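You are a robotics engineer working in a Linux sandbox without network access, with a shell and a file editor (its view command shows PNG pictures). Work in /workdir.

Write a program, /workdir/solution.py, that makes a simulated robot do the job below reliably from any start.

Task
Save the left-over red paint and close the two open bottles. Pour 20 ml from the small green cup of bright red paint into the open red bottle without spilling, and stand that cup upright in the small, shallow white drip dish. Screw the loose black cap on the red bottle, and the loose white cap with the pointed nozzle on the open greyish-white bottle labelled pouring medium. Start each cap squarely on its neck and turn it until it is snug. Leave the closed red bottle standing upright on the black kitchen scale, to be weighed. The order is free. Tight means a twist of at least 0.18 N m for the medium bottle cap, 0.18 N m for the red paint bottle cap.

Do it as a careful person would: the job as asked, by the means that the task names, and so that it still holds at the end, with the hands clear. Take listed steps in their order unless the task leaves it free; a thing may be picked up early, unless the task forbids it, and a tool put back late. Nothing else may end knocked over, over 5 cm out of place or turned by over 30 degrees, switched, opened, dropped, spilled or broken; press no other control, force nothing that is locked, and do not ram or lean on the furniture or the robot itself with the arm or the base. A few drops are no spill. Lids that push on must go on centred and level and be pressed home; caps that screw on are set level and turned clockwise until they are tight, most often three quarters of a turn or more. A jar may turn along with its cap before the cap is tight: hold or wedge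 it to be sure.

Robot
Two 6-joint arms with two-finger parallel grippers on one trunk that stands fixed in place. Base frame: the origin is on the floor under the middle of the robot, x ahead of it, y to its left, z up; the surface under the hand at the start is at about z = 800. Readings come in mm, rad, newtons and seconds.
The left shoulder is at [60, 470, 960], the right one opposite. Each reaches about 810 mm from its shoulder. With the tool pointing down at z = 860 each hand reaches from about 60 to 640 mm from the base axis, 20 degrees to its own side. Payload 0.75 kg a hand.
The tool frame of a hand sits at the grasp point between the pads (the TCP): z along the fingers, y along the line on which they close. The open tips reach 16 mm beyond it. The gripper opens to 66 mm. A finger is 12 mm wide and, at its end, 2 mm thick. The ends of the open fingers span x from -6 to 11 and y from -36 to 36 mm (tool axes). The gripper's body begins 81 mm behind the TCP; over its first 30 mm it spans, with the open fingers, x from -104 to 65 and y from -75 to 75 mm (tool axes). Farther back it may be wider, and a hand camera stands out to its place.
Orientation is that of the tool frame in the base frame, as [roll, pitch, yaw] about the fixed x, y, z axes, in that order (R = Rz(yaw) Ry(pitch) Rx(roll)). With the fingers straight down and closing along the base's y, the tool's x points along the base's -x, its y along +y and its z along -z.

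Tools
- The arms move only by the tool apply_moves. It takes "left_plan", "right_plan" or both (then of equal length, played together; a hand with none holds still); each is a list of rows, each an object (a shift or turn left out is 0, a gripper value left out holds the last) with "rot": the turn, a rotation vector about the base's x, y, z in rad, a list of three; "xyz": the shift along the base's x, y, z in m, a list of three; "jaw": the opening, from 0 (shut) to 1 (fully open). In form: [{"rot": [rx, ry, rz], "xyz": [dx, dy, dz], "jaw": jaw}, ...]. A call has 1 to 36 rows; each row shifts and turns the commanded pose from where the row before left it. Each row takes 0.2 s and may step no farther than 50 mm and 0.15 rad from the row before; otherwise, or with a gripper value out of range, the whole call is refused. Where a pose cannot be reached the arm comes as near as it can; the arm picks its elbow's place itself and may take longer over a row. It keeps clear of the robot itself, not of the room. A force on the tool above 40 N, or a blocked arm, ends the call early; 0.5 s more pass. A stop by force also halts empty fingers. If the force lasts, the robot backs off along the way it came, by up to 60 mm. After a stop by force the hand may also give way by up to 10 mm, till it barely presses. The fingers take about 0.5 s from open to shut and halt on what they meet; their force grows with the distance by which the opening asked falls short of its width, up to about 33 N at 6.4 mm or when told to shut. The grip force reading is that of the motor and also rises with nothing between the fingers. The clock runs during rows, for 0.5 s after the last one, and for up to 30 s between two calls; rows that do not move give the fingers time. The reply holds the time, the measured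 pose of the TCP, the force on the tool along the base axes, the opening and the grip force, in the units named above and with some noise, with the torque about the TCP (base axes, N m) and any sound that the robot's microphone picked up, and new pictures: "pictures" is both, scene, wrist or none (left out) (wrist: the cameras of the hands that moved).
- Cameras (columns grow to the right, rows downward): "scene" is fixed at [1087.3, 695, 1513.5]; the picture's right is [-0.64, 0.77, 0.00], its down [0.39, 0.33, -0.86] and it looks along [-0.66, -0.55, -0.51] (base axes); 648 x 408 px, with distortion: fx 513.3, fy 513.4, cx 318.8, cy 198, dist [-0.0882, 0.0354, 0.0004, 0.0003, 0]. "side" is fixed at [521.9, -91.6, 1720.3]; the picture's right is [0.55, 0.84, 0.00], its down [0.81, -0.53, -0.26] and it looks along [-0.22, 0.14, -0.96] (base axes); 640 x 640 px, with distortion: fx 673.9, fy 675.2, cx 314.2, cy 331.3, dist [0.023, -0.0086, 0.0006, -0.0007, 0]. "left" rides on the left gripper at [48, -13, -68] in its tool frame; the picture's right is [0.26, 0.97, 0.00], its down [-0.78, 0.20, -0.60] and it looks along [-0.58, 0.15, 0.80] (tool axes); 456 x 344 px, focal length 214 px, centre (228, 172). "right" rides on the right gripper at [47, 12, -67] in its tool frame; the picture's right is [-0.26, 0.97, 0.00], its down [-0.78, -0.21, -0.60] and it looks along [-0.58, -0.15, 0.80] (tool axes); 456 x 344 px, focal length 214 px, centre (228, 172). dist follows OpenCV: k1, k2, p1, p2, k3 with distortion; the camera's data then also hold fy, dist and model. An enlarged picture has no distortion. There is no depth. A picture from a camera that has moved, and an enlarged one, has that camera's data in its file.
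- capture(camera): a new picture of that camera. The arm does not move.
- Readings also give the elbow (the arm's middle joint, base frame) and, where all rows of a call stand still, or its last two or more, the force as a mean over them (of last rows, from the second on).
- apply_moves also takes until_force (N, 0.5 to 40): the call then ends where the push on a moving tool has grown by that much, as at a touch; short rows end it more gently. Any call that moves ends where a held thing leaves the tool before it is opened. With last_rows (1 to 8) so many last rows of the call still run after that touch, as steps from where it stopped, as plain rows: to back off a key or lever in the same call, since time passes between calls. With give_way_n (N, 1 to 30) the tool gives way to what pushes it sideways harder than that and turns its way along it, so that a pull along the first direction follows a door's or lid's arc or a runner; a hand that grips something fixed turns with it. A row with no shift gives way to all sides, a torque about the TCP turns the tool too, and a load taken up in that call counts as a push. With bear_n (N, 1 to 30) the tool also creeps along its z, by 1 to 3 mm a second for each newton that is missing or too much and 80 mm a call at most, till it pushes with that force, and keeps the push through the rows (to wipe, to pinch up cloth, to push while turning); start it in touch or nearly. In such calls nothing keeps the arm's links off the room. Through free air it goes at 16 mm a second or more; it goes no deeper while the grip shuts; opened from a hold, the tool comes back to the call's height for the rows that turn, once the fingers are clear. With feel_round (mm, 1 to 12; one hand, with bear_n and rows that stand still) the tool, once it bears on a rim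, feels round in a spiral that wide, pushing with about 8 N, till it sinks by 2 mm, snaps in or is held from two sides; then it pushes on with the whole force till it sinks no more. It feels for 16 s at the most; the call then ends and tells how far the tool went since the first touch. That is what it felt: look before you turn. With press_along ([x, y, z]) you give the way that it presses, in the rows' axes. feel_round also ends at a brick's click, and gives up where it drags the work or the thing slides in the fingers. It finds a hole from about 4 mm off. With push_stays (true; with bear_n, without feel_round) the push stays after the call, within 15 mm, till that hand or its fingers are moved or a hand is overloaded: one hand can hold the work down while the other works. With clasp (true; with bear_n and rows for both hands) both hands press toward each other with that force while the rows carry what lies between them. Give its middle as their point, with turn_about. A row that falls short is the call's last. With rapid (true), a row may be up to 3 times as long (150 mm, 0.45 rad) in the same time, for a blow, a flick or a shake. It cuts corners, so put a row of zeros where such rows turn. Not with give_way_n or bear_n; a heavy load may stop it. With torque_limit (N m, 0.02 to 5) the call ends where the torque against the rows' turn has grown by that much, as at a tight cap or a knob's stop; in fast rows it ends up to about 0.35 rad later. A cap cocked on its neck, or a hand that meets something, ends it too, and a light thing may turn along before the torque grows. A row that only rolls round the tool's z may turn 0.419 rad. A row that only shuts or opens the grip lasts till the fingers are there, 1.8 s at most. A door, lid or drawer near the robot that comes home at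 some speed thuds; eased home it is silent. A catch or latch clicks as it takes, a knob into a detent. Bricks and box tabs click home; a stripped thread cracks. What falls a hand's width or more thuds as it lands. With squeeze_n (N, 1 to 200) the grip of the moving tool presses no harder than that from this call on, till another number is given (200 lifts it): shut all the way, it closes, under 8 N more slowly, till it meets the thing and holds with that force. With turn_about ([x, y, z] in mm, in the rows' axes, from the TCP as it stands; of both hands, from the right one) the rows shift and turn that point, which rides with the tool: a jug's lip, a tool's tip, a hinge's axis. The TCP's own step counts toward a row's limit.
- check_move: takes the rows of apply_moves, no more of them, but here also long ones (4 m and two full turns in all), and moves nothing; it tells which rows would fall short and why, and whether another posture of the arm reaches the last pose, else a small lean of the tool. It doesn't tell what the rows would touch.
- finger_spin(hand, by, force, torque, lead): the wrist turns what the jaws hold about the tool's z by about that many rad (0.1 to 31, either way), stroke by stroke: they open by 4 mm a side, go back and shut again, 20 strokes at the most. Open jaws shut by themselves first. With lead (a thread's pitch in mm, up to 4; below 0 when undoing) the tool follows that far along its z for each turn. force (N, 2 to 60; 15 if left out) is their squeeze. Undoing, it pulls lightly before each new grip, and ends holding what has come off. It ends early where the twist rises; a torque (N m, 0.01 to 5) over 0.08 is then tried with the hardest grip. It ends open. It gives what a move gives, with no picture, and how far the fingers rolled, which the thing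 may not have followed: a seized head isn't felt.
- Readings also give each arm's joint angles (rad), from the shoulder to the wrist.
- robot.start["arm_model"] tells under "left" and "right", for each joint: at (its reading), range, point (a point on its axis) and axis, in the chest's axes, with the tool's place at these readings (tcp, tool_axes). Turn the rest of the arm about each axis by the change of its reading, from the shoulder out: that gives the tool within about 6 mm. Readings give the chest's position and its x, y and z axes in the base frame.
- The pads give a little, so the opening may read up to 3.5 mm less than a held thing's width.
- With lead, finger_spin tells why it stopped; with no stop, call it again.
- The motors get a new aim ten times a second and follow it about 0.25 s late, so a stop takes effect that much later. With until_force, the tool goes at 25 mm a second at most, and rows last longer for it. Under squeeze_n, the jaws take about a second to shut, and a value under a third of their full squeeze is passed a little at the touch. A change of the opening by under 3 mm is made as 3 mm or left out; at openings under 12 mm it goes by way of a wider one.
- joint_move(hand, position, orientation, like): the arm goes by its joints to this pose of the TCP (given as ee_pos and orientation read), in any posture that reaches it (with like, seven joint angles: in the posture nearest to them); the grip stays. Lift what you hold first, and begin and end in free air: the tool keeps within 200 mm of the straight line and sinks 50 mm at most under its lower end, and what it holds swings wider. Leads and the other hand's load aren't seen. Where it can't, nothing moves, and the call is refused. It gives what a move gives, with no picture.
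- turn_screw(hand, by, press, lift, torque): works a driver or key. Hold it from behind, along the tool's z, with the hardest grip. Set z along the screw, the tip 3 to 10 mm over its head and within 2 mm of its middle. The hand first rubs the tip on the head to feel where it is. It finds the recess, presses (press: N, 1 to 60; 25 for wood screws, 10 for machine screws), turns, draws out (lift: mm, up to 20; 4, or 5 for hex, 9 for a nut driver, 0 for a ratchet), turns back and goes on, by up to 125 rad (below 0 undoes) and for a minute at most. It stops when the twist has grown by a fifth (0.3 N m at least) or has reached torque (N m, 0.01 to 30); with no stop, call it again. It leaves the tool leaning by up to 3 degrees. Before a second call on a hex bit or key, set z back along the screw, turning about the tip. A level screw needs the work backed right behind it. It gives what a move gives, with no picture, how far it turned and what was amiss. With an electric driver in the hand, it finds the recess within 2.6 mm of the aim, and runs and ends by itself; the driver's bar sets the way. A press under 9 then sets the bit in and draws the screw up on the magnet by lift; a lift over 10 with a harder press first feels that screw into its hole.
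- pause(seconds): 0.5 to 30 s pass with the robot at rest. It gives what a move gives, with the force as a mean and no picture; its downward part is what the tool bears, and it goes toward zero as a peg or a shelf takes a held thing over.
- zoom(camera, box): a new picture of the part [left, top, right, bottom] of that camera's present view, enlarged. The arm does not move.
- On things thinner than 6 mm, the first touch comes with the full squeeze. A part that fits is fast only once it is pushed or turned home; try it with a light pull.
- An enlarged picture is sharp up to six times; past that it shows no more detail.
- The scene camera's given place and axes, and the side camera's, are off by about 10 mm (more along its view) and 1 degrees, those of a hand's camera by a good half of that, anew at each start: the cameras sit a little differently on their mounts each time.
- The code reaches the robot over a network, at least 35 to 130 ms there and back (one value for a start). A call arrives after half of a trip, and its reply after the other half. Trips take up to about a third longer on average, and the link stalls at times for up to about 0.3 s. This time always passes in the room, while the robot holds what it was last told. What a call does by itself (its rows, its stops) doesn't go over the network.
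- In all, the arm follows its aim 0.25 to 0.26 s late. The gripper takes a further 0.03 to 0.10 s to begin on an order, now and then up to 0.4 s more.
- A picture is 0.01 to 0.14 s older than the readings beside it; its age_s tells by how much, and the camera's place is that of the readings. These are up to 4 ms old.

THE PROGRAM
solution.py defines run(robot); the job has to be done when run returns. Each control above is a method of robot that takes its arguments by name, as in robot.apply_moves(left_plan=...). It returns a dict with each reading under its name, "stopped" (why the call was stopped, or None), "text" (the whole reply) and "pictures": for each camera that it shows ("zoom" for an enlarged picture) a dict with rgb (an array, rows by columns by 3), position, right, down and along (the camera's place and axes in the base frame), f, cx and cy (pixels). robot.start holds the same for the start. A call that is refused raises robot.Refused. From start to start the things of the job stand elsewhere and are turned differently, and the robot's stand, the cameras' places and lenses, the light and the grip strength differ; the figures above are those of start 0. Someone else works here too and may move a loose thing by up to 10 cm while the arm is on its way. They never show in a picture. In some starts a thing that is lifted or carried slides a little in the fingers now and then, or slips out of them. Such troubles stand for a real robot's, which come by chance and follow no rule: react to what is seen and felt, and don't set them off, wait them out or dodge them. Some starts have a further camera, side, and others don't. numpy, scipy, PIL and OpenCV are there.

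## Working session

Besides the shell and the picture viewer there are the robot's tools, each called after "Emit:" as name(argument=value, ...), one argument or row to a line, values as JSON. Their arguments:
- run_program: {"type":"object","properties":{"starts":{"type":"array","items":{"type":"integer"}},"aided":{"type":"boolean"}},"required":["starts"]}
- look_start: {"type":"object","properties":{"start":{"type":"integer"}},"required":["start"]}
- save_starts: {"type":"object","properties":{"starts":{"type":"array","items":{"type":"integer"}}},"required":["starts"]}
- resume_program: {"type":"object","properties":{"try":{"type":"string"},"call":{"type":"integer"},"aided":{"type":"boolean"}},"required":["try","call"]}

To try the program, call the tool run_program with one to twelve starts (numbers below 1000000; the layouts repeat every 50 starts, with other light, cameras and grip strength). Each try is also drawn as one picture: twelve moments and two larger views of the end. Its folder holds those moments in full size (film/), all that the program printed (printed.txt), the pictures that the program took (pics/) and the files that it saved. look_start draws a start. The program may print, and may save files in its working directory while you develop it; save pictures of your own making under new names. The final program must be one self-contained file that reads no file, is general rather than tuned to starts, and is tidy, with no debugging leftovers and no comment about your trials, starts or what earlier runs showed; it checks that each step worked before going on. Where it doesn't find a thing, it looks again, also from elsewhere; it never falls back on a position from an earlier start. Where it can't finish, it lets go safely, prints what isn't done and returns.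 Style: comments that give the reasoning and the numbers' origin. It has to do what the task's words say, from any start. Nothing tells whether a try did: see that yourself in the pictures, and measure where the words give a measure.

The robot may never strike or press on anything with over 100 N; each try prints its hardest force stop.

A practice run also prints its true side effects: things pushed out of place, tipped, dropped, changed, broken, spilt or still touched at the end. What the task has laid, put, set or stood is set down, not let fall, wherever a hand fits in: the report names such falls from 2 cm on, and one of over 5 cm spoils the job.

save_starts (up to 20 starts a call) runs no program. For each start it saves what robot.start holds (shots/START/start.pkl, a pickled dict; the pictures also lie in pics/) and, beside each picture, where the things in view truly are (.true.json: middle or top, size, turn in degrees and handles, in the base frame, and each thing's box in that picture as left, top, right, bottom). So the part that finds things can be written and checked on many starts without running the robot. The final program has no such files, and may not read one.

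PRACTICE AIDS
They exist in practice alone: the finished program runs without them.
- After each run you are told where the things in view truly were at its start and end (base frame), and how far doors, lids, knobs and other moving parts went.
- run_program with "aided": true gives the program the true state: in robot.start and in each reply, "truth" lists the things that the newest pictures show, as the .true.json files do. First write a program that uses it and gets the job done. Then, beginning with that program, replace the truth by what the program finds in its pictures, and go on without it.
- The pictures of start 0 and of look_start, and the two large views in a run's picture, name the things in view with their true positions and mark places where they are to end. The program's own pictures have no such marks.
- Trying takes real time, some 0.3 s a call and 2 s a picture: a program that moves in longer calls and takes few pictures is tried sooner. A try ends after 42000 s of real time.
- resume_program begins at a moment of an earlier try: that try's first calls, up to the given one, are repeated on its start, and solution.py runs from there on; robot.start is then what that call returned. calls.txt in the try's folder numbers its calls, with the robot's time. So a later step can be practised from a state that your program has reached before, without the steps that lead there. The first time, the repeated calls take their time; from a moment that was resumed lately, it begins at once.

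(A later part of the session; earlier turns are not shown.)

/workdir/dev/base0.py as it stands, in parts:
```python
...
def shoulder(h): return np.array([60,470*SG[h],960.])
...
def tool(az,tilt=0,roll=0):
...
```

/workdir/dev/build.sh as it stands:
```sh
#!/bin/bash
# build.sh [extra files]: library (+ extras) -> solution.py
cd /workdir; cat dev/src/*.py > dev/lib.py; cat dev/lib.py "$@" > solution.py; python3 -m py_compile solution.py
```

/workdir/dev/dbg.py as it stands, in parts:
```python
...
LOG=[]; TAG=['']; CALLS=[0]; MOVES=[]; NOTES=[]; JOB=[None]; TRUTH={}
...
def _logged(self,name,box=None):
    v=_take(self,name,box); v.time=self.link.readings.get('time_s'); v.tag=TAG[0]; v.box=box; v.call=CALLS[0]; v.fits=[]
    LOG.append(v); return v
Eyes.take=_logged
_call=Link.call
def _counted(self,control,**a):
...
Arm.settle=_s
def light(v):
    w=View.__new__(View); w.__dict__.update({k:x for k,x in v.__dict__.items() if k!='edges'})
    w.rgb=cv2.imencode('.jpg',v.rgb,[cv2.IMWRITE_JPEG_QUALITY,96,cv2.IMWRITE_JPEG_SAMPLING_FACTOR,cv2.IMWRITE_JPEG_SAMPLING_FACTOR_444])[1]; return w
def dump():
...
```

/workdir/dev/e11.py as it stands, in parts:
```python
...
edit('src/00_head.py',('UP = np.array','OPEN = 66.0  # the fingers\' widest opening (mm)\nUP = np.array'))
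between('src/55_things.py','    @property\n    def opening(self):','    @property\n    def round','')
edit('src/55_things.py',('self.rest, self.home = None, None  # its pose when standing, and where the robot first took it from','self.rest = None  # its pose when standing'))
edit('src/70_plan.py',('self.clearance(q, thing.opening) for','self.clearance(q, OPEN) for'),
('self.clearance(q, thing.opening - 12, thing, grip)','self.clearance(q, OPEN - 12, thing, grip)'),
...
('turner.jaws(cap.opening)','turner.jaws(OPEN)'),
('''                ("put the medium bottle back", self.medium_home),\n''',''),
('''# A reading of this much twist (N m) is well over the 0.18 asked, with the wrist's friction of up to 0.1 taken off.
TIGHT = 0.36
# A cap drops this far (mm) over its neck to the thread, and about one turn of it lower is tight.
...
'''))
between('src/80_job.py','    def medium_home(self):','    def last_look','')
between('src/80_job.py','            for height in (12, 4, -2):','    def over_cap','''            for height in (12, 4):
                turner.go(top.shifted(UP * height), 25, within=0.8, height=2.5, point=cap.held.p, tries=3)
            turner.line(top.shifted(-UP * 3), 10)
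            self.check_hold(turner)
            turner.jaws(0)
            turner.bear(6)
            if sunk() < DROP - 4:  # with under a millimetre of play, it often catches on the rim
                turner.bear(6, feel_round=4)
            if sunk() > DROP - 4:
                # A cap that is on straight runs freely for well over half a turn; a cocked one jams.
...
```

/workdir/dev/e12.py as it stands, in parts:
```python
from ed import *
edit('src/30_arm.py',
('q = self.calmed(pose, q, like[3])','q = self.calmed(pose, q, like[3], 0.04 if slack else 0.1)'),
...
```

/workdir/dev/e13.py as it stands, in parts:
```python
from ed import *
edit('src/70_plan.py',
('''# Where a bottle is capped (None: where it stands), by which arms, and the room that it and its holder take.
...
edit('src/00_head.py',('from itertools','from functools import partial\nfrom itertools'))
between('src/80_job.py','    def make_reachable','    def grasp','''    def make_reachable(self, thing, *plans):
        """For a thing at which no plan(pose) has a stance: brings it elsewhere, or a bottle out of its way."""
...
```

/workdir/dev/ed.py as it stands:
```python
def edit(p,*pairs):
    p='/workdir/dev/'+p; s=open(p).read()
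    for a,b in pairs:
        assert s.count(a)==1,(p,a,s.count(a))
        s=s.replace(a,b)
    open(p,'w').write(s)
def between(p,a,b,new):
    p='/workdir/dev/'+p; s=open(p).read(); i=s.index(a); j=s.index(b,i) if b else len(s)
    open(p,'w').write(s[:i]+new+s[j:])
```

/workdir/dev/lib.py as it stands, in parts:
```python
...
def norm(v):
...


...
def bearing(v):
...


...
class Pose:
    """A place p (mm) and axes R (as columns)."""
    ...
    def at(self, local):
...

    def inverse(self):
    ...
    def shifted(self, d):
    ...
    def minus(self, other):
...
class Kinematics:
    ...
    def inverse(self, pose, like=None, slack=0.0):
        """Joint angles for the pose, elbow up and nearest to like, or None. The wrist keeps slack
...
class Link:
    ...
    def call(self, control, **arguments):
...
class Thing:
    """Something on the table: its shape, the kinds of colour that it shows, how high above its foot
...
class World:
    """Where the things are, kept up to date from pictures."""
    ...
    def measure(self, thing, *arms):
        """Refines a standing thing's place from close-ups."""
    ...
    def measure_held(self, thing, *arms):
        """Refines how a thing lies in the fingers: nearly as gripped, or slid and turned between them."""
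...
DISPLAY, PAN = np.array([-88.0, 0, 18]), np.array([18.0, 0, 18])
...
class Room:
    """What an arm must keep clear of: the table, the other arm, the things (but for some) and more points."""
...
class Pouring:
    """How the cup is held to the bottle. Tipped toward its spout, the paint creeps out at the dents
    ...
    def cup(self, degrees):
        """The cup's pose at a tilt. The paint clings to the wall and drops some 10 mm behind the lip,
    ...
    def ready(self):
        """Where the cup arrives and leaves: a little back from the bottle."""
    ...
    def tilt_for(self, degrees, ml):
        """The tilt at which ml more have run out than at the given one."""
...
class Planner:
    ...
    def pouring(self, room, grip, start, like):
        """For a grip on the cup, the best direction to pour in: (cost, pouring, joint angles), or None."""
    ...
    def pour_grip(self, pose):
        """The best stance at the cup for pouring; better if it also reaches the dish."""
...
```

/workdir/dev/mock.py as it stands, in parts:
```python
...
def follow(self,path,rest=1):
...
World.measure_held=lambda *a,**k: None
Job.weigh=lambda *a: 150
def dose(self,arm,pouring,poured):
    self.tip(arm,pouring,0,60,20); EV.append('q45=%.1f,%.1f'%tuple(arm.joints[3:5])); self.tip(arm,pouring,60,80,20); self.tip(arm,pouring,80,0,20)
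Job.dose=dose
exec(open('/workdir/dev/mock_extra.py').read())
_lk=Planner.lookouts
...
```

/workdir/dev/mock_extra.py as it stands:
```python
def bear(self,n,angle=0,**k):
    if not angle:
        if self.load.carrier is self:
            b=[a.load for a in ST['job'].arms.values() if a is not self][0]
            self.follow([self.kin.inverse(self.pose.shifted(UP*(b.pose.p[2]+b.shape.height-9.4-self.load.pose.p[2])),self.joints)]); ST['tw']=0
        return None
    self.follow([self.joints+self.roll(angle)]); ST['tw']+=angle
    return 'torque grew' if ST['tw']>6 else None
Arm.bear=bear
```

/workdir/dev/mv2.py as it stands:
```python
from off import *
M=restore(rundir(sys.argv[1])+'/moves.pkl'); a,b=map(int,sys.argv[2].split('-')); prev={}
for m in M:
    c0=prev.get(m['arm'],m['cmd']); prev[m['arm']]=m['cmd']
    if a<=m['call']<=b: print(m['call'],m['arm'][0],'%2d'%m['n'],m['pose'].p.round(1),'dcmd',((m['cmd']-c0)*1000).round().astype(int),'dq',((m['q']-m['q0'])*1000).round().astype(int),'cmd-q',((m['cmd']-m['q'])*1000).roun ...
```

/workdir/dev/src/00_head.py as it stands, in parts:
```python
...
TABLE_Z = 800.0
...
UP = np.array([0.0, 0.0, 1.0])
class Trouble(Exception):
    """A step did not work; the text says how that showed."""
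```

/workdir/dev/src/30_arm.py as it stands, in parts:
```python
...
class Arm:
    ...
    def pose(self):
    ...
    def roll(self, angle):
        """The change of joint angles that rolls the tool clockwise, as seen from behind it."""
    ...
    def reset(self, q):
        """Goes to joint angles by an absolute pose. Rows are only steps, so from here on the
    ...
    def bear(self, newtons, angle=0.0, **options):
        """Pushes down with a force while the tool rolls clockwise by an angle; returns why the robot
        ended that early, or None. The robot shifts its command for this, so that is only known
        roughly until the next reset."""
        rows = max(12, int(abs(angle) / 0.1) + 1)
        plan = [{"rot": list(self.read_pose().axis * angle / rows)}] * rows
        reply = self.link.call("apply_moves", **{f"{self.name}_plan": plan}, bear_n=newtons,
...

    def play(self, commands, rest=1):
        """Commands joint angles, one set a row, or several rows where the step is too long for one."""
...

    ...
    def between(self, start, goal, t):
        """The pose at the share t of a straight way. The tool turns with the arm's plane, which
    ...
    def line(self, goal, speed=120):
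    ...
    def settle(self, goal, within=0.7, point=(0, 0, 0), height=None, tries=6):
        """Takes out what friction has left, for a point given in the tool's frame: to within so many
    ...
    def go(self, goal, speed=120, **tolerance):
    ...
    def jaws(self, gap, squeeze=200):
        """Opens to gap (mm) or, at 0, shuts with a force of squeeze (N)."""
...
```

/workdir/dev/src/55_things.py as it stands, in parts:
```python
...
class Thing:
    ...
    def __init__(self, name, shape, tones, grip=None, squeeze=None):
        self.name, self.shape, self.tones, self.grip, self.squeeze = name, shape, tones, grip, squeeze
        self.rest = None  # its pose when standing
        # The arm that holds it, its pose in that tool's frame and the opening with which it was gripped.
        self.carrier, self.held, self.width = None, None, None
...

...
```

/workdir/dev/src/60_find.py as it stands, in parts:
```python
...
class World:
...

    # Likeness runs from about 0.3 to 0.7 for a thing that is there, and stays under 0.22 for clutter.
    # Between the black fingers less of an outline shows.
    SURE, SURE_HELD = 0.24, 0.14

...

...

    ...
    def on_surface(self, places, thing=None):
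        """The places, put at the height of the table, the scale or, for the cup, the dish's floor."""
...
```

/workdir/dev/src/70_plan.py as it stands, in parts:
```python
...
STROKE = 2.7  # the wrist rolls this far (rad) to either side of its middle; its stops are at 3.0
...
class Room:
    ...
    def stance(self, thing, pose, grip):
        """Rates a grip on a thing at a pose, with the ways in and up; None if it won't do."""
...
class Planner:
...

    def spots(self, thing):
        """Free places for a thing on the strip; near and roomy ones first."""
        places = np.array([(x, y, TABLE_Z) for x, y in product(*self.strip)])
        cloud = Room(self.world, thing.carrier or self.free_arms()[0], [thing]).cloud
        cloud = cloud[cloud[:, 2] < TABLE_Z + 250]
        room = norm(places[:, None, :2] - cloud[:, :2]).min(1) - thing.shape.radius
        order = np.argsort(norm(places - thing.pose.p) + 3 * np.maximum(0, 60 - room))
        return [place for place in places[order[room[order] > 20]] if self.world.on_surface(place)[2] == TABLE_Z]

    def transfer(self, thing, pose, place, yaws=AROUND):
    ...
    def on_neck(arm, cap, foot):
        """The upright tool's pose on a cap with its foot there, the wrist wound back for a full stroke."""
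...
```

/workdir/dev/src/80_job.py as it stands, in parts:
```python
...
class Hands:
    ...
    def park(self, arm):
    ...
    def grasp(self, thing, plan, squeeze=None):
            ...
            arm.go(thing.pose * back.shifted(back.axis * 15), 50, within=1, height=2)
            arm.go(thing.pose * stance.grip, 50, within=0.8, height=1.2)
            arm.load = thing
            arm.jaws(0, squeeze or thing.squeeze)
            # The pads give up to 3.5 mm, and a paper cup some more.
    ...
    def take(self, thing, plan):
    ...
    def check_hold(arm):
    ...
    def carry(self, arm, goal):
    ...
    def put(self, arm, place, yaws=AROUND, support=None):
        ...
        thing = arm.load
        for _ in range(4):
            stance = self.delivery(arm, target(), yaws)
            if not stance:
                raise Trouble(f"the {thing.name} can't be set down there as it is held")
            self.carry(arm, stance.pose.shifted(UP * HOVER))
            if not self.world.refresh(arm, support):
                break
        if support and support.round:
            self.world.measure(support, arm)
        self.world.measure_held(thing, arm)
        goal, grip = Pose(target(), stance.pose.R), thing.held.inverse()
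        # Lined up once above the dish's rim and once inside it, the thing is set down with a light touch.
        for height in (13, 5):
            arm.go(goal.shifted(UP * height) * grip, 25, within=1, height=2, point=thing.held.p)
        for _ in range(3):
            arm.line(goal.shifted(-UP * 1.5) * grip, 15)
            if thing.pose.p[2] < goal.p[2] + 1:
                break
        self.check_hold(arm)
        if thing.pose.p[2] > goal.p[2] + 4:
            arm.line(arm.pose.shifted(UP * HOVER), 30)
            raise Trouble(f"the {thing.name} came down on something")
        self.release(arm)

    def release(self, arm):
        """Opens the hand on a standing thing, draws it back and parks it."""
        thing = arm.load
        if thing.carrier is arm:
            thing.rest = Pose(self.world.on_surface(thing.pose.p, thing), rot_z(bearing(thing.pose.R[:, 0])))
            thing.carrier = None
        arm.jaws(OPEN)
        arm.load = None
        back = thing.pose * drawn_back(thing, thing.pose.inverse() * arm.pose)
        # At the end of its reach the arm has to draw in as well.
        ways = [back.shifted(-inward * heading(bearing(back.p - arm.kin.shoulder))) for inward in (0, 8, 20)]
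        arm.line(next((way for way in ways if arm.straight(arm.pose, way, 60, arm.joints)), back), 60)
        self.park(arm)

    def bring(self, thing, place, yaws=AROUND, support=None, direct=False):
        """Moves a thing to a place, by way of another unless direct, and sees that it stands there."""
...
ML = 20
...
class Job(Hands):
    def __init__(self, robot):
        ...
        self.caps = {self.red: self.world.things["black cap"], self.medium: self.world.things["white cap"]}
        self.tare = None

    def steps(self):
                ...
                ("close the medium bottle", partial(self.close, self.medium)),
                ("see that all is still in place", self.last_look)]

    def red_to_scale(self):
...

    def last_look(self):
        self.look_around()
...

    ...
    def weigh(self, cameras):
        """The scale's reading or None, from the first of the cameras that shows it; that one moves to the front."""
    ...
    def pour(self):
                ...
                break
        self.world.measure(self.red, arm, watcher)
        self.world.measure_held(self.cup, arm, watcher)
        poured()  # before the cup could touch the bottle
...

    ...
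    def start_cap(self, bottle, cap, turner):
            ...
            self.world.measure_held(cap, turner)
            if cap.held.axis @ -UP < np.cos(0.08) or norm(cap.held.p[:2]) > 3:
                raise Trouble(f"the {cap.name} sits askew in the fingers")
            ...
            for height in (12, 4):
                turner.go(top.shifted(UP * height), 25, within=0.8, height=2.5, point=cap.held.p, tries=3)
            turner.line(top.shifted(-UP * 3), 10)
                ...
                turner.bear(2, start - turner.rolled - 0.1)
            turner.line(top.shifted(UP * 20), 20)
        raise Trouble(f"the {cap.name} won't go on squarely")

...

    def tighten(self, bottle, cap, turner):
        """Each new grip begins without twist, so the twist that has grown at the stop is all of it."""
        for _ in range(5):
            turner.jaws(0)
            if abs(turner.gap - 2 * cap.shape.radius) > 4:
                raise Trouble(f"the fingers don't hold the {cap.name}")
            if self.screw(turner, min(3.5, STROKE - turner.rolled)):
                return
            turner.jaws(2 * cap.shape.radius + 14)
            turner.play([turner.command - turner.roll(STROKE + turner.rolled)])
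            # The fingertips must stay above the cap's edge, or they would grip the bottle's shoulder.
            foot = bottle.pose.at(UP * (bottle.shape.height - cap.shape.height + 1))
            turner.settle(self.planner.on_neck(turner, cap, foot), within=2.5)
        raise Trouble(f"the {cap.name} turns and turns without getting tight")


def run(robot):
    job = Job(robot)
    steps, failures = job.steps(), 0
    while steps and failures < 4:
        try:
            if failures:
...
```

View /workdir/dev/m1.png

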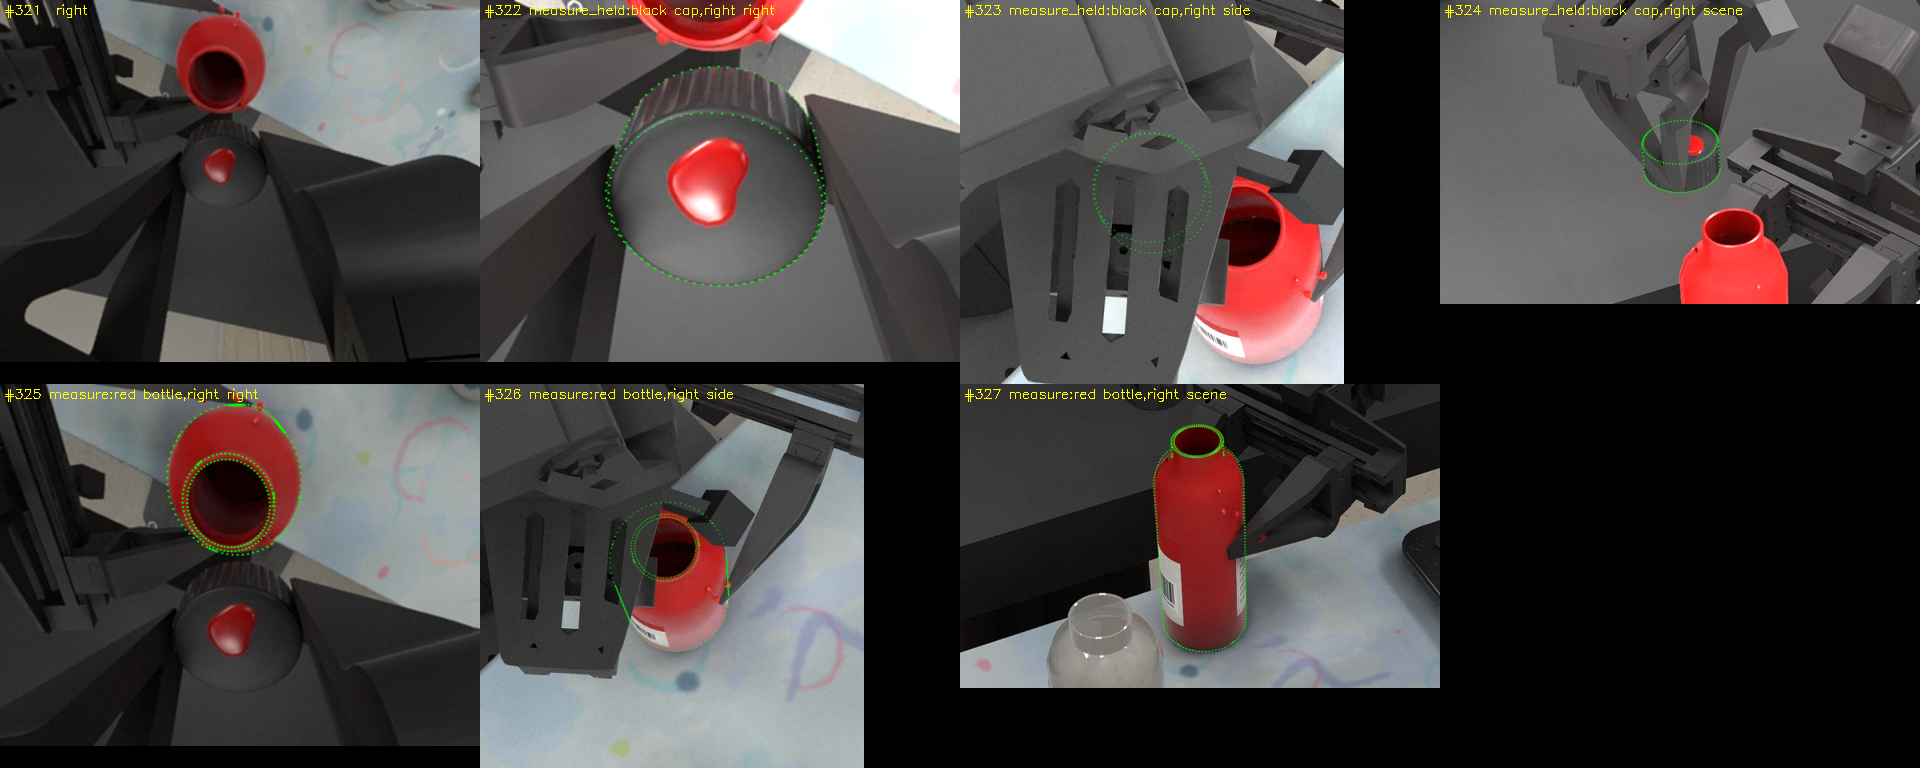

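```bash
cd /workdir/dev; cp -r src src_029; python3 - <<'EOF'
from ed import *
edit('src/55_things.py',
("        self.rest = None  # its pose when standing\n","        self.rest, self.home = None, None  # its pose when standing, and where the robot first took it from\n"))
edit('src/60_find.py',
("    # Between the black fingers less of an outline shows.\n    SURE, SURE_HELD = 0.24, 0.14","    # Between the black fingers, and before the robot's dark trunk, far less of an outline shows.\n    SURE, SURE_HELD = 0.24, 0.09"))
edit('src/70_plan.py',
('''    def spots(self, thing):
        """Free places for a thing on the strip; near and roomy ones first."""
        places = np.array([(x, y, TABLE_Z) for x, y in product(*self.strip)])
''','''    def spots(self, thing):
        """Free places for a thing on the strip; near and roomy ones first."""
        return self.free(thing, np.array([(x, y, TABLE_Z) for x, y in product(*self.strip)]), thing.pose.p, 20)

    def free(self, thing, places, near, margin):
        """Those of the places that leave a margin (mm) round the thing, by their nearness and room."""
'''),
('''        order = np.argsort(norm(places - thing.pose.p) + 3 * np.maximum(0, 60 - room))
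        return [place for place in places[order[room[order] > 20]] if self.world.on_surface(place)[2] == TABLE_Z]
''','''        order = np.argsort(norm(places - near) + 3 * np.maximum(0, 3 * margin - room))
        return [place for place in places[order[room[order] > margin]] if self.world.on_surface(place)[2] == TABLE_Z]
'''))
edit('src/30_arm.py',
('''        ended that early, or None. The robot shifts its command for this, so that is only known
        roughly until the next reset."""''','''        ended that early, or None. The robot shifts its command for this, so that is only known
        roughly until the next reset or relax."""'''),
('''    def play(self, commands, rest=1):''','''    def relax(self):
        """Takes off whatever push a bearing has left, without moving the tool."""
        self.reset(self.command)

    def play(self, commands, rest=1):'''))
edit('src/80_job.py',
("            arm.go(thing.pose * stance.grip, 50, within=0.8, height=1.2)\n            arm.load = thing\n",
 "            arm.go(thing.pose * stance.grip, 50, within=1, height=1.2)\n            arm.load, thing.home = thing, thing.home or thing.pose\n"),
('''                ("see that all is still in place", self.last_look)]
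''','''                ("put the medium bottle back", self.medium_home),
                ("see that all is still in place", self.last_look)]
'''),
('''    def last_look(self):''','''    def medium_home(self):
        """It was only moved to be worked on, so it goes back where it stood, facing as it did."""
        home = self.medium.home
        off = self.medium.pose.minus(home)
        if norm(off[:3]) > 30 or norm(off[3:]) > 0.35:
            places = home.p + np.array(list(product((0, -15, 15), (0, -15, 15), [0])))
            for place in self.planner.free(self.medium, places, home.p, 8)[:1]:
                self.bring(self.medium, place, bearing(home.R[:, 0]) + np.array([0, -0.12, 0.12]))

    def last_look(self):'''),
("norm(cap.held.p[:2]) > 3:","norm(cap.held.p[:2]) > 3.7:"),
("within=0.8, height=2.5, point=cap.held.p, tries=3)","within=0.9, height=2.5, point=cap.held.p, tries=3)"),
("            turner.line(top.shifted(UP * 20), 20)\n","            turner.relax()\n            turner.line(top.shifted(UP * 20), 20)\n"),
)
between('src/80_job.py','    def tighten(self','def run(robot)','''    def tighten(self, bottle, cap, turner):
        """Turns stroke by stroke, till a fresh grip can't turn the cap any more. Such a grip begins
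        without twist, so the twist that has grown at its stop is all of it."""
        for stroke in range(6):
            turner.jaws(0)
            if abs(turner.gap - 2 * cap.shape.radius) > 4:
                raise Trouble(f"the fingers don't hold the {cap.name}")
            start = turner.rolled
            # The wrist and the pads give some tenths of a radian before the stop takes effect.
            if self.screw(turner, min(3.5, STROKE - start)) and turner.rolled < start + 0.7 and stroke:
                return
            turner.relax()
            turner.jaws(2 * cap.shape.radius + 14)
            turner.play([turner.command - turner.roll(STROKE + turner.rolled)])
            # The fingertips must stay above the cap's edge, or they would grip the bottle's shoulder.
            foot = bottle.pose.at(UP * (bottle.shape.height - cap.shape.height + 1))
            turner.settle(self.planner.on_neck(turner, cap, foot), within=2.5)
        raise Trouble(f"the {cap.name} turns and turns without getting tight")


''')
edit('dbg.py',
("    LOG.append(v); return v","    LOG.append(v)\n    if len(LOG)>45: LOG[-46]=light(LOG[-46])\n    return v"),
("def light(v):\n","def light(v):\n    if v.rgb.ndim<3: return v\n"))
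EOF
sed -n '/def pour(self)/,/# -------- closing/p' src/80_job.py | head -5; grep -E "tip:|weigh" ../runs/029_start63/notes.txt | cut -c1-80 | awk '{printf "%s %s %s %s %s| ", $1,$3,$4,$5,$6}'
```

```text
    def pour(self):
        """The bottle stands on the scale, so that the scale tells how much has gone in."""
        def poured():
            for _ in range(3):
                grams = self.weigh(cameras)
236.1 weigh: 149 right | 236.1 weigh: 149 right | 244.6 weigh: 149 right | 248.9 tip:left 0.0 -> 24.0| 250.2 weigh: 150 right | 251.7 weigh: 149 right | 253.1 weigh: 149 right | 255.3 tip:left 24.0 -> 30.0| 255.3 weigh: 149 right | 256.8 weigh: 149 right | 258.3 weigh: 149 right | 260.5 tip:left 30.0 -> 36.0| 261.7 weigh: 149 right | 263.2 weigh: 149 right | 264.6 weigh: 149 right | 266.8 tip:left 36.0 -> 42.0| 268.1 weigh: 149 right | 269.5 weigh: 149 right | 271.0 weigh: 149 right | 273.2 tip:left 42.0 -> 48.0| 273.2 weigh: 149 right | 274.6 weigh: 149 right | 276.1 weigh: 149 right | 278.3 tip:left 48.0 -> 54.0| 278.3 weigh: 150 right | 279.8 weigh: 153 right | 281.3 weigh: 155 right | 282.7 weigh: 156 right | 284.2 weigh: 157 right | 285.7 weigh: 157 right | 287.1 weigh: 157 right | 289.8 tip:left 54.0 -> 63.1| 289.8 weigh: 163 right | 291.3 weigh: 168 right | 292.7 weigh: 170 right | 294.2 weigh: 172 right | 296.6 tip:left 63.1 -> 48.1| 305.7 tip:left 48.1 -> 0.0| 305.7 weigh: 172 right | 
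```

```bash
cd /workdir/dev; python3 - <<'EOF'
from ed import *
between('src/80_job.py','''        self.world.measure(self.red, arm, watcher)
''','    # -------- closing','''        for _ in range(4):
            ml = poured()  # this reading is sure, since the cup is too far off to touch the bottle
            if ml > ML - 2.5:
                print(f"{ml:.1f} ml poured")
                return self.park(watcher)
            self.world.measure(self.red, arm, watcher)
            self.world.measure_held(self.cup, arm, watcher)
            arm.go(pouring.cup(0) * self.cup.held.inverse(), 30, within=2)
            self.dose(arm, pouring, poured, ml)
            arm.line(pouring.ready() * self.cup.held.inverse(), 30)
        raise Trouble("the paint doesn't arrive in the bottle")

    def dose(self, arm, pouring, poured, first):
        """Tilts in steps till paint runs; what has run out at that tilt then tells the tilt for the
        rest. The steps are wide because the thick paint stalls at the lip after small ones."""
        tilt, ml = 0, first
        self.tilted -= 4  # the cup may sit a little differently than the last time
        try:
            while ml < ML - 2:
                if self.tilted >= Pouring.TILT[-1]:
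                    raise Trouble(f"the cup is empty after {ml:.0f} ml")
                goal = pouring.tilt_for(self.tilted, ML - ml)
                self.tilted = goal if ml > first + 1.5 else min(goal, self.tilted + 6)
                self.tip(arm, pouring, tilt, self.tilted, 8)
                tilt = self.tilted
                arm.settle(pouring.cup(tilt) * self.cup.held.inverse(), 2, self.cup.held.at(Pouring.LIP), tries=2)
                self.check_hold(arm)
                readings = [poured()]
                while readings[-1] < ML - 0.5 and (len(readings) < 3 or readings[-1] > readings[-3] + 0.5):
                    self.link.call("pause", seconds=0.7)
                    readings.append(poured())
                ml = readings[-1]
        finally:
            # Tilted back a little, the cup stays over the mouth till the last drops have fallen.
            self.tip(arm, pouring, tilt, max(tilt - 15, 0), 20)
            self.link.call("pause", seconds=3)
            self.tip(arm, pouring, max(tilt - 15, 0), 0, 12)

''')
edit('src/80_job.py',
("        self.tare = None\n","        self.tare = None  # the scale's reading before any paint was poured\n        self.tilted = 22  # how far the cup has been emptied (degrees); filled to 1 cm below its rim it runs at 24\n"))
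edit('mock.py',
("Job.weigh=lambda *a: 150\ndef dose(self,arm,pouring,poured):\n","Job.weigh=lambda *a: 150+22*ST.get('poured',0)\ndef dose(self,arm,pouring,poured,first):\n    ST['poured']=1\n"))
edit('mock_extra.py',
("    self.follow([self.joints+self.roll(angle)]); ST['tw']+=angle\n    return 'torque grew' if ST['tw']>6 else None","    stop=ST['tw']+angle>4.8; angle=min(angle,max(0.3,4.8-ST['tw']))\n    self.follow([self.joints+self.roll(angle)]); ST['tw']+=angle\n    return 'torque grew' if stop else None"))
EOF
./build.sh dev/dbg.py; cd /workdir/dev; (timeout 560 python3 mock.py '[0,1,2,3,4,5,6]' > m_a.txt 2>&1 &  timeout 560 python3 mock.py '[13,10,11,12,14,15,16]' > m_b.txt 2>&1; wait); cat m_a.txt m_b.txt
```

```text
19.6 ml poured
0 | | L:red0.0 L:cup0.3 q45=1.2,1.7 | | L:red0.0 L:red1.5 R:bla0.0 | L:red0.0 | R:med0.6 L:med1.5 R:whi0.0 | R:med0.6 | (4.0, 'stand the cup in the dish', 'left') 1188 rows 33s
19.6 ml poured
1 | | L:red0.3 R:cup0.3 L:cup0.6 q45=-0.4,1.8 | | L:red0.0 L:red1.5 R:bla0.0 | L:red0.0 | R:med0.3 L:med1.5 R:whi0.0 | R:med0.3 | (4.0, 'pour 20 ml into the red bottle', 'right') 1317 rows 52s
19.6 ml poured
2 | | L:red0.3 L:cup0.3 q45=-0.6,1.8 | | L:red0.0 L:red1.5 R:bla0.0 | L:red0.0 | R:med0.0 L:med1.5 R:whi0.0 | R:med0.3 | (4.0, 'pour 20 ml into the red bottle', 'left') 1209 rows 45s
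19.6 ml poured
3 | | L:red0.3 L:cup0.0 q45=-0.8,1.8 | | L:red0.0 L:red1.5 R:bla0.0 | L:red0.0 | R:med0.3 L:med1.5 R:whi0.0 | R:med0.3 | (4.0, 'stand the cup in the dish', 'left') 1228 rows 53s
19.6 ml poured
4 | | L:red0.0 L:cup0.0 q45=-0.8,1.8 | | L:bla0.6 L:red0.0 L:red1.5 R:bla0.0 | L:red0.0 | R:med0.3 L:med1.5 R:whi0.0 | R:med0.3 | (4.0, 'stand the cup in the dish', 'left') 1322 rows 62s
19.6 ml poured
5 | | L:red0.0 L:cup0.0 q45=-0.9,1.7 | L:cup0.6 | L:bla0.6 L:red0.0 L:red1.5 R:bla0.0 | L:red0.0 | L:med1.5 R:whi0.0 | | (4.0, 'stand the cup in the dish', 'left') 1288 rows 62s
19.6 ml poured
6 | | L:red0.3 L:cup0.0 q45=0.9,1.7 | | L:red0.0 L:red1.5 R:bla0.0 | L:red0.0 | R:med0.3 L:med1.5 R:whi0.0 | R:med0.3 | (4.0, 'stand the cup in the dish', 'left') 1233 rows 50s
19.6 ml poured
13 | | L:red0.6 L:cup0.0 q45=0.9,1.7 | L:cup0.6 | L:red0.0 L:red1.5 R:bla0.0 | L:red0.0 | R:med0.0 L:med1.5 R:whi0.0 | R:med0.0 | (4.0, 'pour 20 ml into the red bottle', 'left') 1327 rows 42s
19.6 ml poured
10 | | L:red0.3 L:cup0.6 q45=-0.4,1.6 | | R:bla0.6 L:red0.0 L:red1.5 R:bla0.0 | L:red0.0 | L:med1.5 R:whi0.0 | | (4.2, 'pour 20 ml into the red bottle', 'left') 1143 rows 62s
19.6 ml poured
11 | | L:red0.3 L:cup0.3 q45=-0.6,1.9 | | L:bla0.6 L:red0.0 L:red1.5 R:bla0.0 | L:red0.0 | R:med0.0 L:med1.5 R:whi0.0 | R:med0.0 | (4.4, 'pour 20 ml into the red bottle', 'left') 1325 rows 69s
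19.6 ml poured
12 | | L:red0.3 L:cup0.0 q45=0.8,1.9 | | L:red0.0 L:red1.5 R:bla0.0 | L:red0.0 | R:med0.3 L:med1.5 R:whi0.0 | R:med0.3 | (4.0, 'stand the cup in the dish', 'left') 1192 rows 38s
19.6 ml poured
14 | | L:red0.6 L:cup0.0 q45=-0.9,1.7 | | L:red0.0 L:red1.5 R:bla0.0 | L:red0.0 | R:med0.0 L:med1.5 R:whi0.0 | R:med0.3 | (4.0, 'stand the cup in the dish', 'left') 1217 rows 49s
19.6 ml poured
15 | | L:red0.3 L:cup0.0 q45=0.9,1.8 | | L:red0.0 L:red1.5 R:bla0.0 | L:red0.0 | R:med0.3 L:med1.5 R:whi0.0 | R:med0.3 | (4.0, 'stand the cup in the dish', 'left') 1221 rows 43s
19.6 ml poured
16 | | L:red0.0 L:cup0.3 q45=-0.6,1.7 | | L:red0.0 L:red1.5 R:bla0.0 | L:red0.0 | R:med0.3 L:med1.5 R:whi0.0 | R:med0.3 | (4.0, 'pour 20 ml into the red bottle', 'left') 1220 rows 70s
```

```bash
cd /workdir; cat > dev/x.py <<'EOF'

RESUME='/workdir/runs/029_start64/state_5.pkl'
Thing.home=None
_me=World.measure; _N=[0]
def _me2(self,thing,*arms):
    _me(self,thing,*arms)
    if thing.carrier and not _N[0]:
        _N[0]=1; thing.pose=thing.pose.shifted(np.array([-7.,3,0]))
World.measure=_me2
EOF
dev/build.sh dev/dbg.py dev/x.py; grep "=====" runs/029_start64/notes.txt
```

```text
   0.0 #0 ===== 0 find the things
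  62.2 #29 ===== 1 pour 20 ml into the red bottle
 313.8 #172 ===== 2 stand the cup in the dish
 342.9 #194 ===== 3 close the red bottle
 500.7 #287 ===== 4 stand the red bottle on the scale
 548.1 #321 ===== 5 close the medium bottle
 772.6 #452 ===== 6 see that all is still in place
```

Emit:
resume_program(
  try="029_start64",
  call=321,
  aided=true,
)

```text
start 64: the program ran to its end; ended at 841 s after 178 calls; force stops 0; side effects: none; picture: runs/030_start64/film.png
truly, at the start (base frame, mm): red paint cup middle [348.0, 71.0, 827.0], turned 18.0 degrees; red paint bottle middle [416.0, -61.0, 874.0], turned -140.0 degrees; shallow drip dish middle [468.0, 107.0, 806.0], turned 28.0 degrees; pouring medium bottle middle [484.0, -200.0, 880.0], turned 36.0 degrees; kitchen scale pan top [398.0, 250.0, 818.0], turned -90.0 degrees; medium bottle cap middle [370.0, -250.0, 823.0], turned -90.0 degrees; red paint bottle cap middle [360.0, -140.0, 808.0], turned -90.0 degrees; kitchen scale tare button middle [294.0, 195.0, 819.0], slid to -0.0 (shut 0.0, open 2.0); kitchen scale middle [380.0, 250.0, 809.0], turned -90.0 degrees
truly, at the end (base frame, mm): red paint cup middle [468.0, 109.0, 831.0], turned 80.0 degrees; red paint bottle middle [399.0, 248.0, 892.0], turned -119.0 degrees; shallow drip dish middle [468.0, 107.0, 806.0], turned 28.0 degrees; pouring medium bottle middle [483.0, -199.0, 880.0], turned 24.0 degrees; kitchen scale pan top [398.0, 250.0, 818.0], turned -90.0 degrees; red paint bottle cap middle [399.0, 248.0, 962.0], turned -168.0 degrees; turntable middle [400.0, 680.0, 866.0], turned to -0.0 degrees (shut 0.0, open 360.0); small empty cup middle [300.0, -660.0, 827.0], turned -90.0 degrees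; medium bottle cap middle [483.0, -199.0, 972.0], turned -171.0 degrees; kitchen scale middle [380.0, 250.0, 809.0], turned -90.0 degrees; turntable base middle [400.0, 680.0, 826.0], turned -90.0 degrees; kitchen scale tare button middle [294.0, 195.0, 819.0], slid to -0.0 (shut 0.0, open 2.0); empty pouring cup middle [620.0, 470.0, 842.0], turned -90.0 degrees
truly, parts that move: kitchen scale tare button slides from 0 (shut) to 2 (open) mm: -0 at the start, -0 to -0 on the way, -0 at the end; turntable turns from 0 (shut) to 360 (open) degrees: -0 at the start, -0 to -0 on the way, -0 at the end; airbrush trigger slides from 0 (shut) to 4 (open) mm: -0 at the start, -0 to -0 on the way, -0 at the end
time 838.9 calls 499 pics 64 cpu 33
```

```bash
cd /workdir; cut -c1-200 runs/030_start64/notes.txt | sed -n '/white cap,right at/,$p' | tail -75; python3 dev/mv2.py 030_start64 405-412 | cut -c1-200
```

```text
 637.0 #385 measure:white cap,right at [ 372.3 -259.4  800. ] moved [-0.3 -0.1  0. ] [0. 0. 0.] deg tilt 0.0 like 0.40 true-mine [-2.3  9.4 -0.8] tilt 0 
 642.0 #387   settle right [ 372. -259.  869.] [-0.1 -0.7 -1.7] -> [ 0.2 -0.5  1. ] 0.3deg n 1 F [5. 3. 6.]
 644.4 #388   settle right [ 372. -259.  820.] [-0.3  0.9 -0.3] -> [-0.3  0.9 -0.3] 0.5deg n 0 F [3. 1. 6.]
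 646.8 #389 jaws: right (0, 15) -> 36.2 F 13.3 
 648.8 #390   settle right [ 371. -260.  838.] [1.5 1.4 0.6] -> [1.5 1.4 0.6] 0.4deg n 0 F [ -1.   0. -10.]
 648.8 #390 take:white cap  
 652.6 #391   settle right [ 369. -262. 1005.] [-0.5 -0.7 -1.1] -> [-0.5 -0.7 -1.1] 0.3deg n 0 F [ -1.  -1. -10.]
 658.8 #392   settle right [ 415. -214. 1005.] [ 1.1 -0.4 -0.3] -> [ 1.1 -0.4 -0.3] 0.4deg n 0 F [-15. -12.  -7.]
 665.0 #393   settle right [ 460. -165. 1005.] [-0.4 -0.9  0.2] -> [-0.4 -0.9  0.2] 0.0deg n 0 F [-20. -16. -10.]
 665.0 #393 carry:right  
 665.0 #397 measure_held:white cap,right at [ 459.8 -164.   986.4] moved [ 1.1 -0.4 -0.1] [0.2 0.1 0. ] deg tilt 0.1 like 0.22 true-mine [-4.8 11.  -0.2] tilt 0 
 665.0 #400 measure:medium bottle,right at [ 483.8 -162.4  800.7] moved [-1.6 -0.5  0.8] [ 0.1  0.4 -0. ] deg tilt 0.3 like 0.30 true-mine [-4.  11.1 -0.7] tilt 0 
 670.1 #401   settle right [ 477. -159.  973.] [-0.1  0.1  0.3] -> [-0.1  0.1  0.3] 0.2deg n 0 F [-22. -17.  -9.]
 672.2 #402   settle right [ 477. -159.  965.] [-0.4  0.4  1. ] -> [-0.4  0.4  1. ] 0.2deg n 0 F [7. 5. 8.]
 675.6 #404 jaws: right (0,) -> 36.2 F 21.2 
 678.6 #405   bear right [6] {} moved [ 0.1  0.4 -0. ] z 978.3 rolled 0.00 T [-0.38, 0.36, 0.03] None
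 695.5 #406   bear right [6] {'feel_round': 4} moved [ 2.1  5.  -1. ] z 977.3 rolled 0.02 T [-0.29, -0.39, -0.08] None
 700.0 #409   settle right [ 479. -160. 1005.] [ 0.2  0.1 -0.1] -> [ 0.2  0.1 -0.1] 0.0deg n 0 F [-25. -17. -10.]
 702.0 #410   settle right [ 454. -163. 1005.] [-1.2  1.8  3.1] -> [-1.2  1.8  3.1] 0.2deg n 0 F [24. 17.  8.]
 702.0 #410 carry:right  
 702.0 #414 measure_held:white cap,right at [ 453.7 -165.9  984.9] moved [-1.5 -0.3  0.8] [-2.4  2.6 -0. ] deg tilt 3.5 like 0.25 true-mine [-4.8 10.9  0.4] tilt 3 
 702.0 #417 measure:medium bottle,right at [ 485.3 -161.7  800.6] moved [ 5.8 -3.7  0.2] [-0.4  0.8  0. ] deg tilt 0.5 like 0.33 true-mine [-3.7 11.1 -0.6] tilt 0 
 707.6 #418   settle right [ 486. -160.  973.] [0.5 0.3 0. ] -> [0.5 0.3 0. ] 0.3deg n 0 F [-23. -15.  -9.]
 713.3 #422   settle right [ 486. -160.  965.] [-0.1  0.2  5.8] -> [-0.8  0.2  1.5] 0.4deg n 3 F [9. 6. 6.]
 716.8 #424 jaws: right (0,) -> 35.9 F 21.6 
 719.8 #425   bear right [6] {} moved [-0.4 -0.1 -0.1] z 976.3 rolled -0.00 T [-0.49, 0.28, 0.01] None
 728.6 #426   bear right [6] {'feel_round': 4} moved [-0.8 -2.2 -9.2] z 967.2 rolled -0.01 T [0.17, -0.25, -0.01]  hand): it sank and bears again, or is held fr
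 734.4 #427   bear right [5.  2.5] {'torque_limit': 0.3} moved [-0.2  0.3 -3.3] z 963.8 rolled 2.50 T [-0.2, -0.33, 0.06] None
 735.9 #428 jaws: right (0,) -> 35.6 F 20.4 
 740.1 #429   bear right [5.   2.93] {'torque_limit': 0.3} moved [ 0.3 -0.1 -1. ] z 962.8 rolled 1.20 T [0.22, -0.28, -0.15]  hand): the torque grew by the amount asked; t
 742.4 #431 jaws: right (np.float64(51.4),) -> 51.8 F 0.0 
 750.7 #434   settle right [ 487. -161.  968.] [1.  0.4 4.4] -> [-0.3  0.   2.1] 0.1deg n 2 F [-1.  0.  2.]
 752.3 #435 jaws: right (0,) -> 35.9 F 22.4 
 756.3 #436   bear right [5.  3.5] {'torque_limit': 0.3} moved [ 0.8  0.2 -1. ] z 964.5 rolled 1.13 T [-0.44, 0.56, -0.32]  hand): the torque grew by the amount asked; t
 758.8 #438 jaws: right (np.float64(51.4),) -> 51.6 F 0.0 
 762.4 #440   settle right [ 488. -160.  968.] [-0.3  0.   2.8] -> [0.1 0.4 0.9] 0.6deg n 1 F [-12.  -8.  -8.]
 764.1 #441 jaws: right (0,) -> 35.9 F 22.4 
 765.1 #442   bear right [5.  3.5] {'torque_limit': 0.3} moved [-1.   1.9 -0.1] z 967.2 rolled 0.04 T [-0.26, 0.25, -0.42] hand): the torque grew by the amount asked; th
 766.8 #443 jaws: right (66.0,) -> 65.9 F 0.1 
 776.9 #446 release:right  
 778.7 #447 jaws: left (66.0,) -> 65.9 F 0.1 
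 790.1 #451 release:left  
 790.1 #453 measure:medium bottle at [ 485.4 -158.3  800. ] moved [-0.7  3.4  0. ] [0. 0. 0.] deg tilt 0.0 like 0.37 true-mine [ -3.4  11.3 -17.1] tilt 0 
 790.1 #453 ===== 6 put the medium bottle back
 792.8 #454 jaws: right (66.0,) -> 65.9 F 0.2 
 799.1 #457   settle right [ 467. -172. 1032.] [-2.  -2.8 -9. ] -> [ 1.2 -2.   1.8] 0.3deg n 2 F [4. 3. 6.]
 799.1 #460 refresh:right,medium bottle False 
 799.1 #463 measure:medium bottle,right at [ 485.6 -158.1  800. ] moved [0.2 0.2 0. ] [0. 0. 0.] deg tilt 0.0 like 0.35 true-mine [ -3.6  11.1 -17.1] tilt 0 
 810.6 #470   settle right [ 471. -169. 1018.] [-1.6 -0.6  0.2] -> [0.2 0.  0.9] 0.2deg n 6 F [18. 13.  6.]
 813.2 #471   settle right [ 483. -160.  968.] [-0.3  0.2  0.6] -> [-0.3  0.2  0.6] 0.2deg n 0 F [4. 3. 7.]
 814.9 #472 jaws: right (0, 25) -> 35.9 F 21.9 
 818.1 #474   settle right [ 484. -160.  987.] [-0.4  0.4  3.6] -> [-0.2  0.6 -0.3] 0.5deg n 1 F [ -2.  -2. -12.]
 818.1 #474 take:medium bottle  
 820.3 #475   settle right [ 485. -213.  987.] [ 0.1 -0.1  2.1] -> [ 0.1 -0.1  2.1] 0.5deg n 0 F [19. 12.  2.]
 821.3 #476   settle right [ 485. -213.  987.] [0.1 0.6 0.1] -> [0.1 0.6 0.1] 0.3deg n 0 F [18. 11.  0.]
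 821.3 #476 carry:right  
 821.3 #479 refresh:right False 
 821.3 #482 measure_held:medium bottle,right at [ 488.5 -212.7  820.2] moved [ 0.1 -0.4  0.1] [-0.4  0.6 -0. ] deg tilt 0.5 like 0.34 true-mine [ -3.9  11.  -17.3] tilt 0 
 826.2 #483   settle right [ 487. -212.  813.] [-0.9 -0.4 -0.6] -> [-0.9 -0.4 -0.6] 0.2deg n 0 F [19. 12.  0.]
 828.2 #484   settle right [ 487. -212.  805.] [ 0.7 -0.2  1.1] -> [ 0.7 -0.2  1.1] 0.2deg n 0 F [3. 2. 4.]
 831.9 #486 jaws: right (66.0,) -> 65.9 F 0.1 
 838.9 #489 release:right  
 838.9 #489 put:right  
 838.9 #491 measure:medium bottle at [ 486.8 -210.8  800. ] moved [-1.4 -0.3  0. ] [0. 0. 0.] deg tilt 0.0 like 0.37 true-mine [ -3.8  11.8 -17.1] tilt 0 
 838.9 #491 ===== 7 see that all is still in place
408 r 10 [ 478.5 -160.3  998.2] dcmd [  -5   48 -104   -1   91   -9] dq [ -13   45 -150    3  170  -21] cmd-q [ -2  -6 -16   3   5  -6]
409 r  2 [ 478.3 -160.3 1005.4] dcmd [  0   4 -31   0  27   0] dq [  0   3 -29   0  26   0] cmd-q [ -2  -5 -18   2   6  -6]
410 r  7 [ 455.1 -164.7 1002.2] dcmd [  24 -146  207    3  -93   13] dq [  19 -104  188    5  -84    3] cmd-q [  4 -46   1   0  -2   5]
```

```bash
cd /workdir/dev; python3 - <<'EOF'
from ed import *
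between('src/80_job.py','    def tighten(self','            turner.relax()\n            turner.jaws(2 * cap','''    def tighten(self, bottle, cap, turner):
        """Turns stroke by stroke. A cap that binds in the fingers can feign a stop, so each stop is tried
        with a fresh grip and a slow stroke; as that begins without twist, it also feels all of it."""
        stopped = False
        for _ in range(7):
            turner.jaws(0)
            if abs(turner.gap - 2 * cap.shape.radius) > 4:
                raise Trouble(f"the fingers don't hold the {cap.name}")
            start, trial = turner.rolled, stopped
            stopped = self.screw(turner, 1.8 if trial else min(3.5, STROKE - start))
            if trial and stopped and turner.rolled < start + 0.3:  # the wrist and the pads give less than that
                return
''')
edit('src/30_arm.py',("        rows = max(12, int(abs(angle) / 0.1) + 1)\n","        rows = 36 if angle else 12\n"))
EOF
cat > x.py <<'EOF'

def _exp(self):
    def w():
        self.link.call("pause",seconds=2)
        print('grams',[self.weigh([n]) for n in self.eyes.fixed],'call',CALLS[0])
    w()
    self.bring(self.cup, PAN, support=self.scale); w()
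    fake=Thing('fake',self.red.shape,[])
    for spot in sorted(self.planner.spots(self.red),key=lambda p:norm(p-[400,60,800]))[::2]:
        fake.rest=Pose(spot); self.planner.red=fake
        if norm(spot-self.red.pose.p)>70 and self.planner.pour_grip(self.cup.pose): break
    arm=self.take(self.cup,self.planner.pour_grip)
    _,pouring,path=self.planner.pouring(Room(self.world,arm,[self.cup]),self.cup.held.inverse(),arm.pose,arm.joints)
    self.carry(arm,pouring.ready()); arm.go(pouring.cup(0)*self.cup.held.inverse(),30,within=2)
    self.tip(arm,pouring,0,82,8); self.link.call("pause",seconds=12); self.tip(arm,pouring,82,60,20); self.link.call("pause",seconds=4); self.tip(arm,pouring,60,0,15)
    arm.line(pouring.ready()*self.cup.held.inverse(),30)
    self.bring(self.cup, PAN, support=self.scale); w()
def _st(self):
    JOB[0]=self
    return [('look',self.look_around),('exp',partial(_exp,self))]
Job.steps=_st
EOF
./build.sh dev/dbg.py dev/x.py
```

```text
(no output)
```

Emit:
run_program(
  starts=[0],
  aided=true,
)

```text
start 0: the program ran to its end; ended at 276 s after 120 calls; force stops 0; side effects: spilled 33 ml or g; something was spilt; picture: runs/031_start0/film.png
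truly, at the start (base frame, mm): red paint cup middle [486.0, 87.0, 827.0], turned -118.0 degrees; red paint bottle middle [259.0, -27.0, 874.0], turned -72.0 degrees; shallow drip dish middle [571.0, 161.0, 806.0], turned 22.0 degrees; pouring medium bottle middle [490.0, -57.0, 880.0], turned 80.0 degrees; kitchen scale pan top [398.0, 250.0, 818.0], turned -90.0 degrees; kitchen scale tare button middle [294.0, 195.0, 819.0], slid to -0.0 (shut 0.0, open 2.0); red paint bottle cap middle [360.0, -140.0, 808.0], turned -90.0 degrees; kitchen scale middle [380.0, 250.0, 809.0], turned -90.0 degrees; medium bottle cap middle [370.0, -250.0, 823.0], turned -90.0 degrees
truly, at the end (base frame, mm): red paint cup middle [396.0, 246.0, 845.0], turned -166.0 degrees; red paint bottle middle [259.0, -27.0, 874.0], turned -72.0 degrees; shallow drip dish middle [571.0, 161.0, 806.0], turned 22.0 degrees; pouring medium bottle middle [490.0, -57.0, 880.0], turned 80.0 degrees; kitchen scale pan top [398.0, 250.0, 818.0], turned -90.0 degrees; turntable middle [400.0, 680.0, 866.0], turned to -0.0 degrees (shut 0.0, open 360.0); small empty cup middle [300.0, -660.0, 827.0], turned -90.0 degrees; turntable base middle [400.0, 680.0, 826.0], turned -90.0 degrees; kitchen scale middle [380.0, 250.0, 809.0], turned -90.0 degrees; medium bottle cap middle [370.0, -250.0, 823.0], turned -90.0 degrees; kitchen scale tare button middle [294.0, 195.0, 819.0], slid to -0.0 (shut 0.0, open 2.0); empty pouring cup middle [620.0, 470.0, 842.0], turned -90.0 degrees
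truly, parts that move: kitchen scale tare button slides from 0 (shut) to 2 (open) mm: -0 at the start, -0 to -0 on the way, -0 at the end; turntable turns from 0 (shut) to 360 (open) degrees: -0 at the start, -0 to -0 on the way, -0 at the end; airbrush trigger slides from 0 (shut) to 4 (open) mm: -0 at the start, -0 to -0 on the way, -0 at the end
grams [0, 0] call 32
grams [56, 56] call 73
grams [12, 12] call 120
time 275.8 calls 120 pics 51 cpu 86
```

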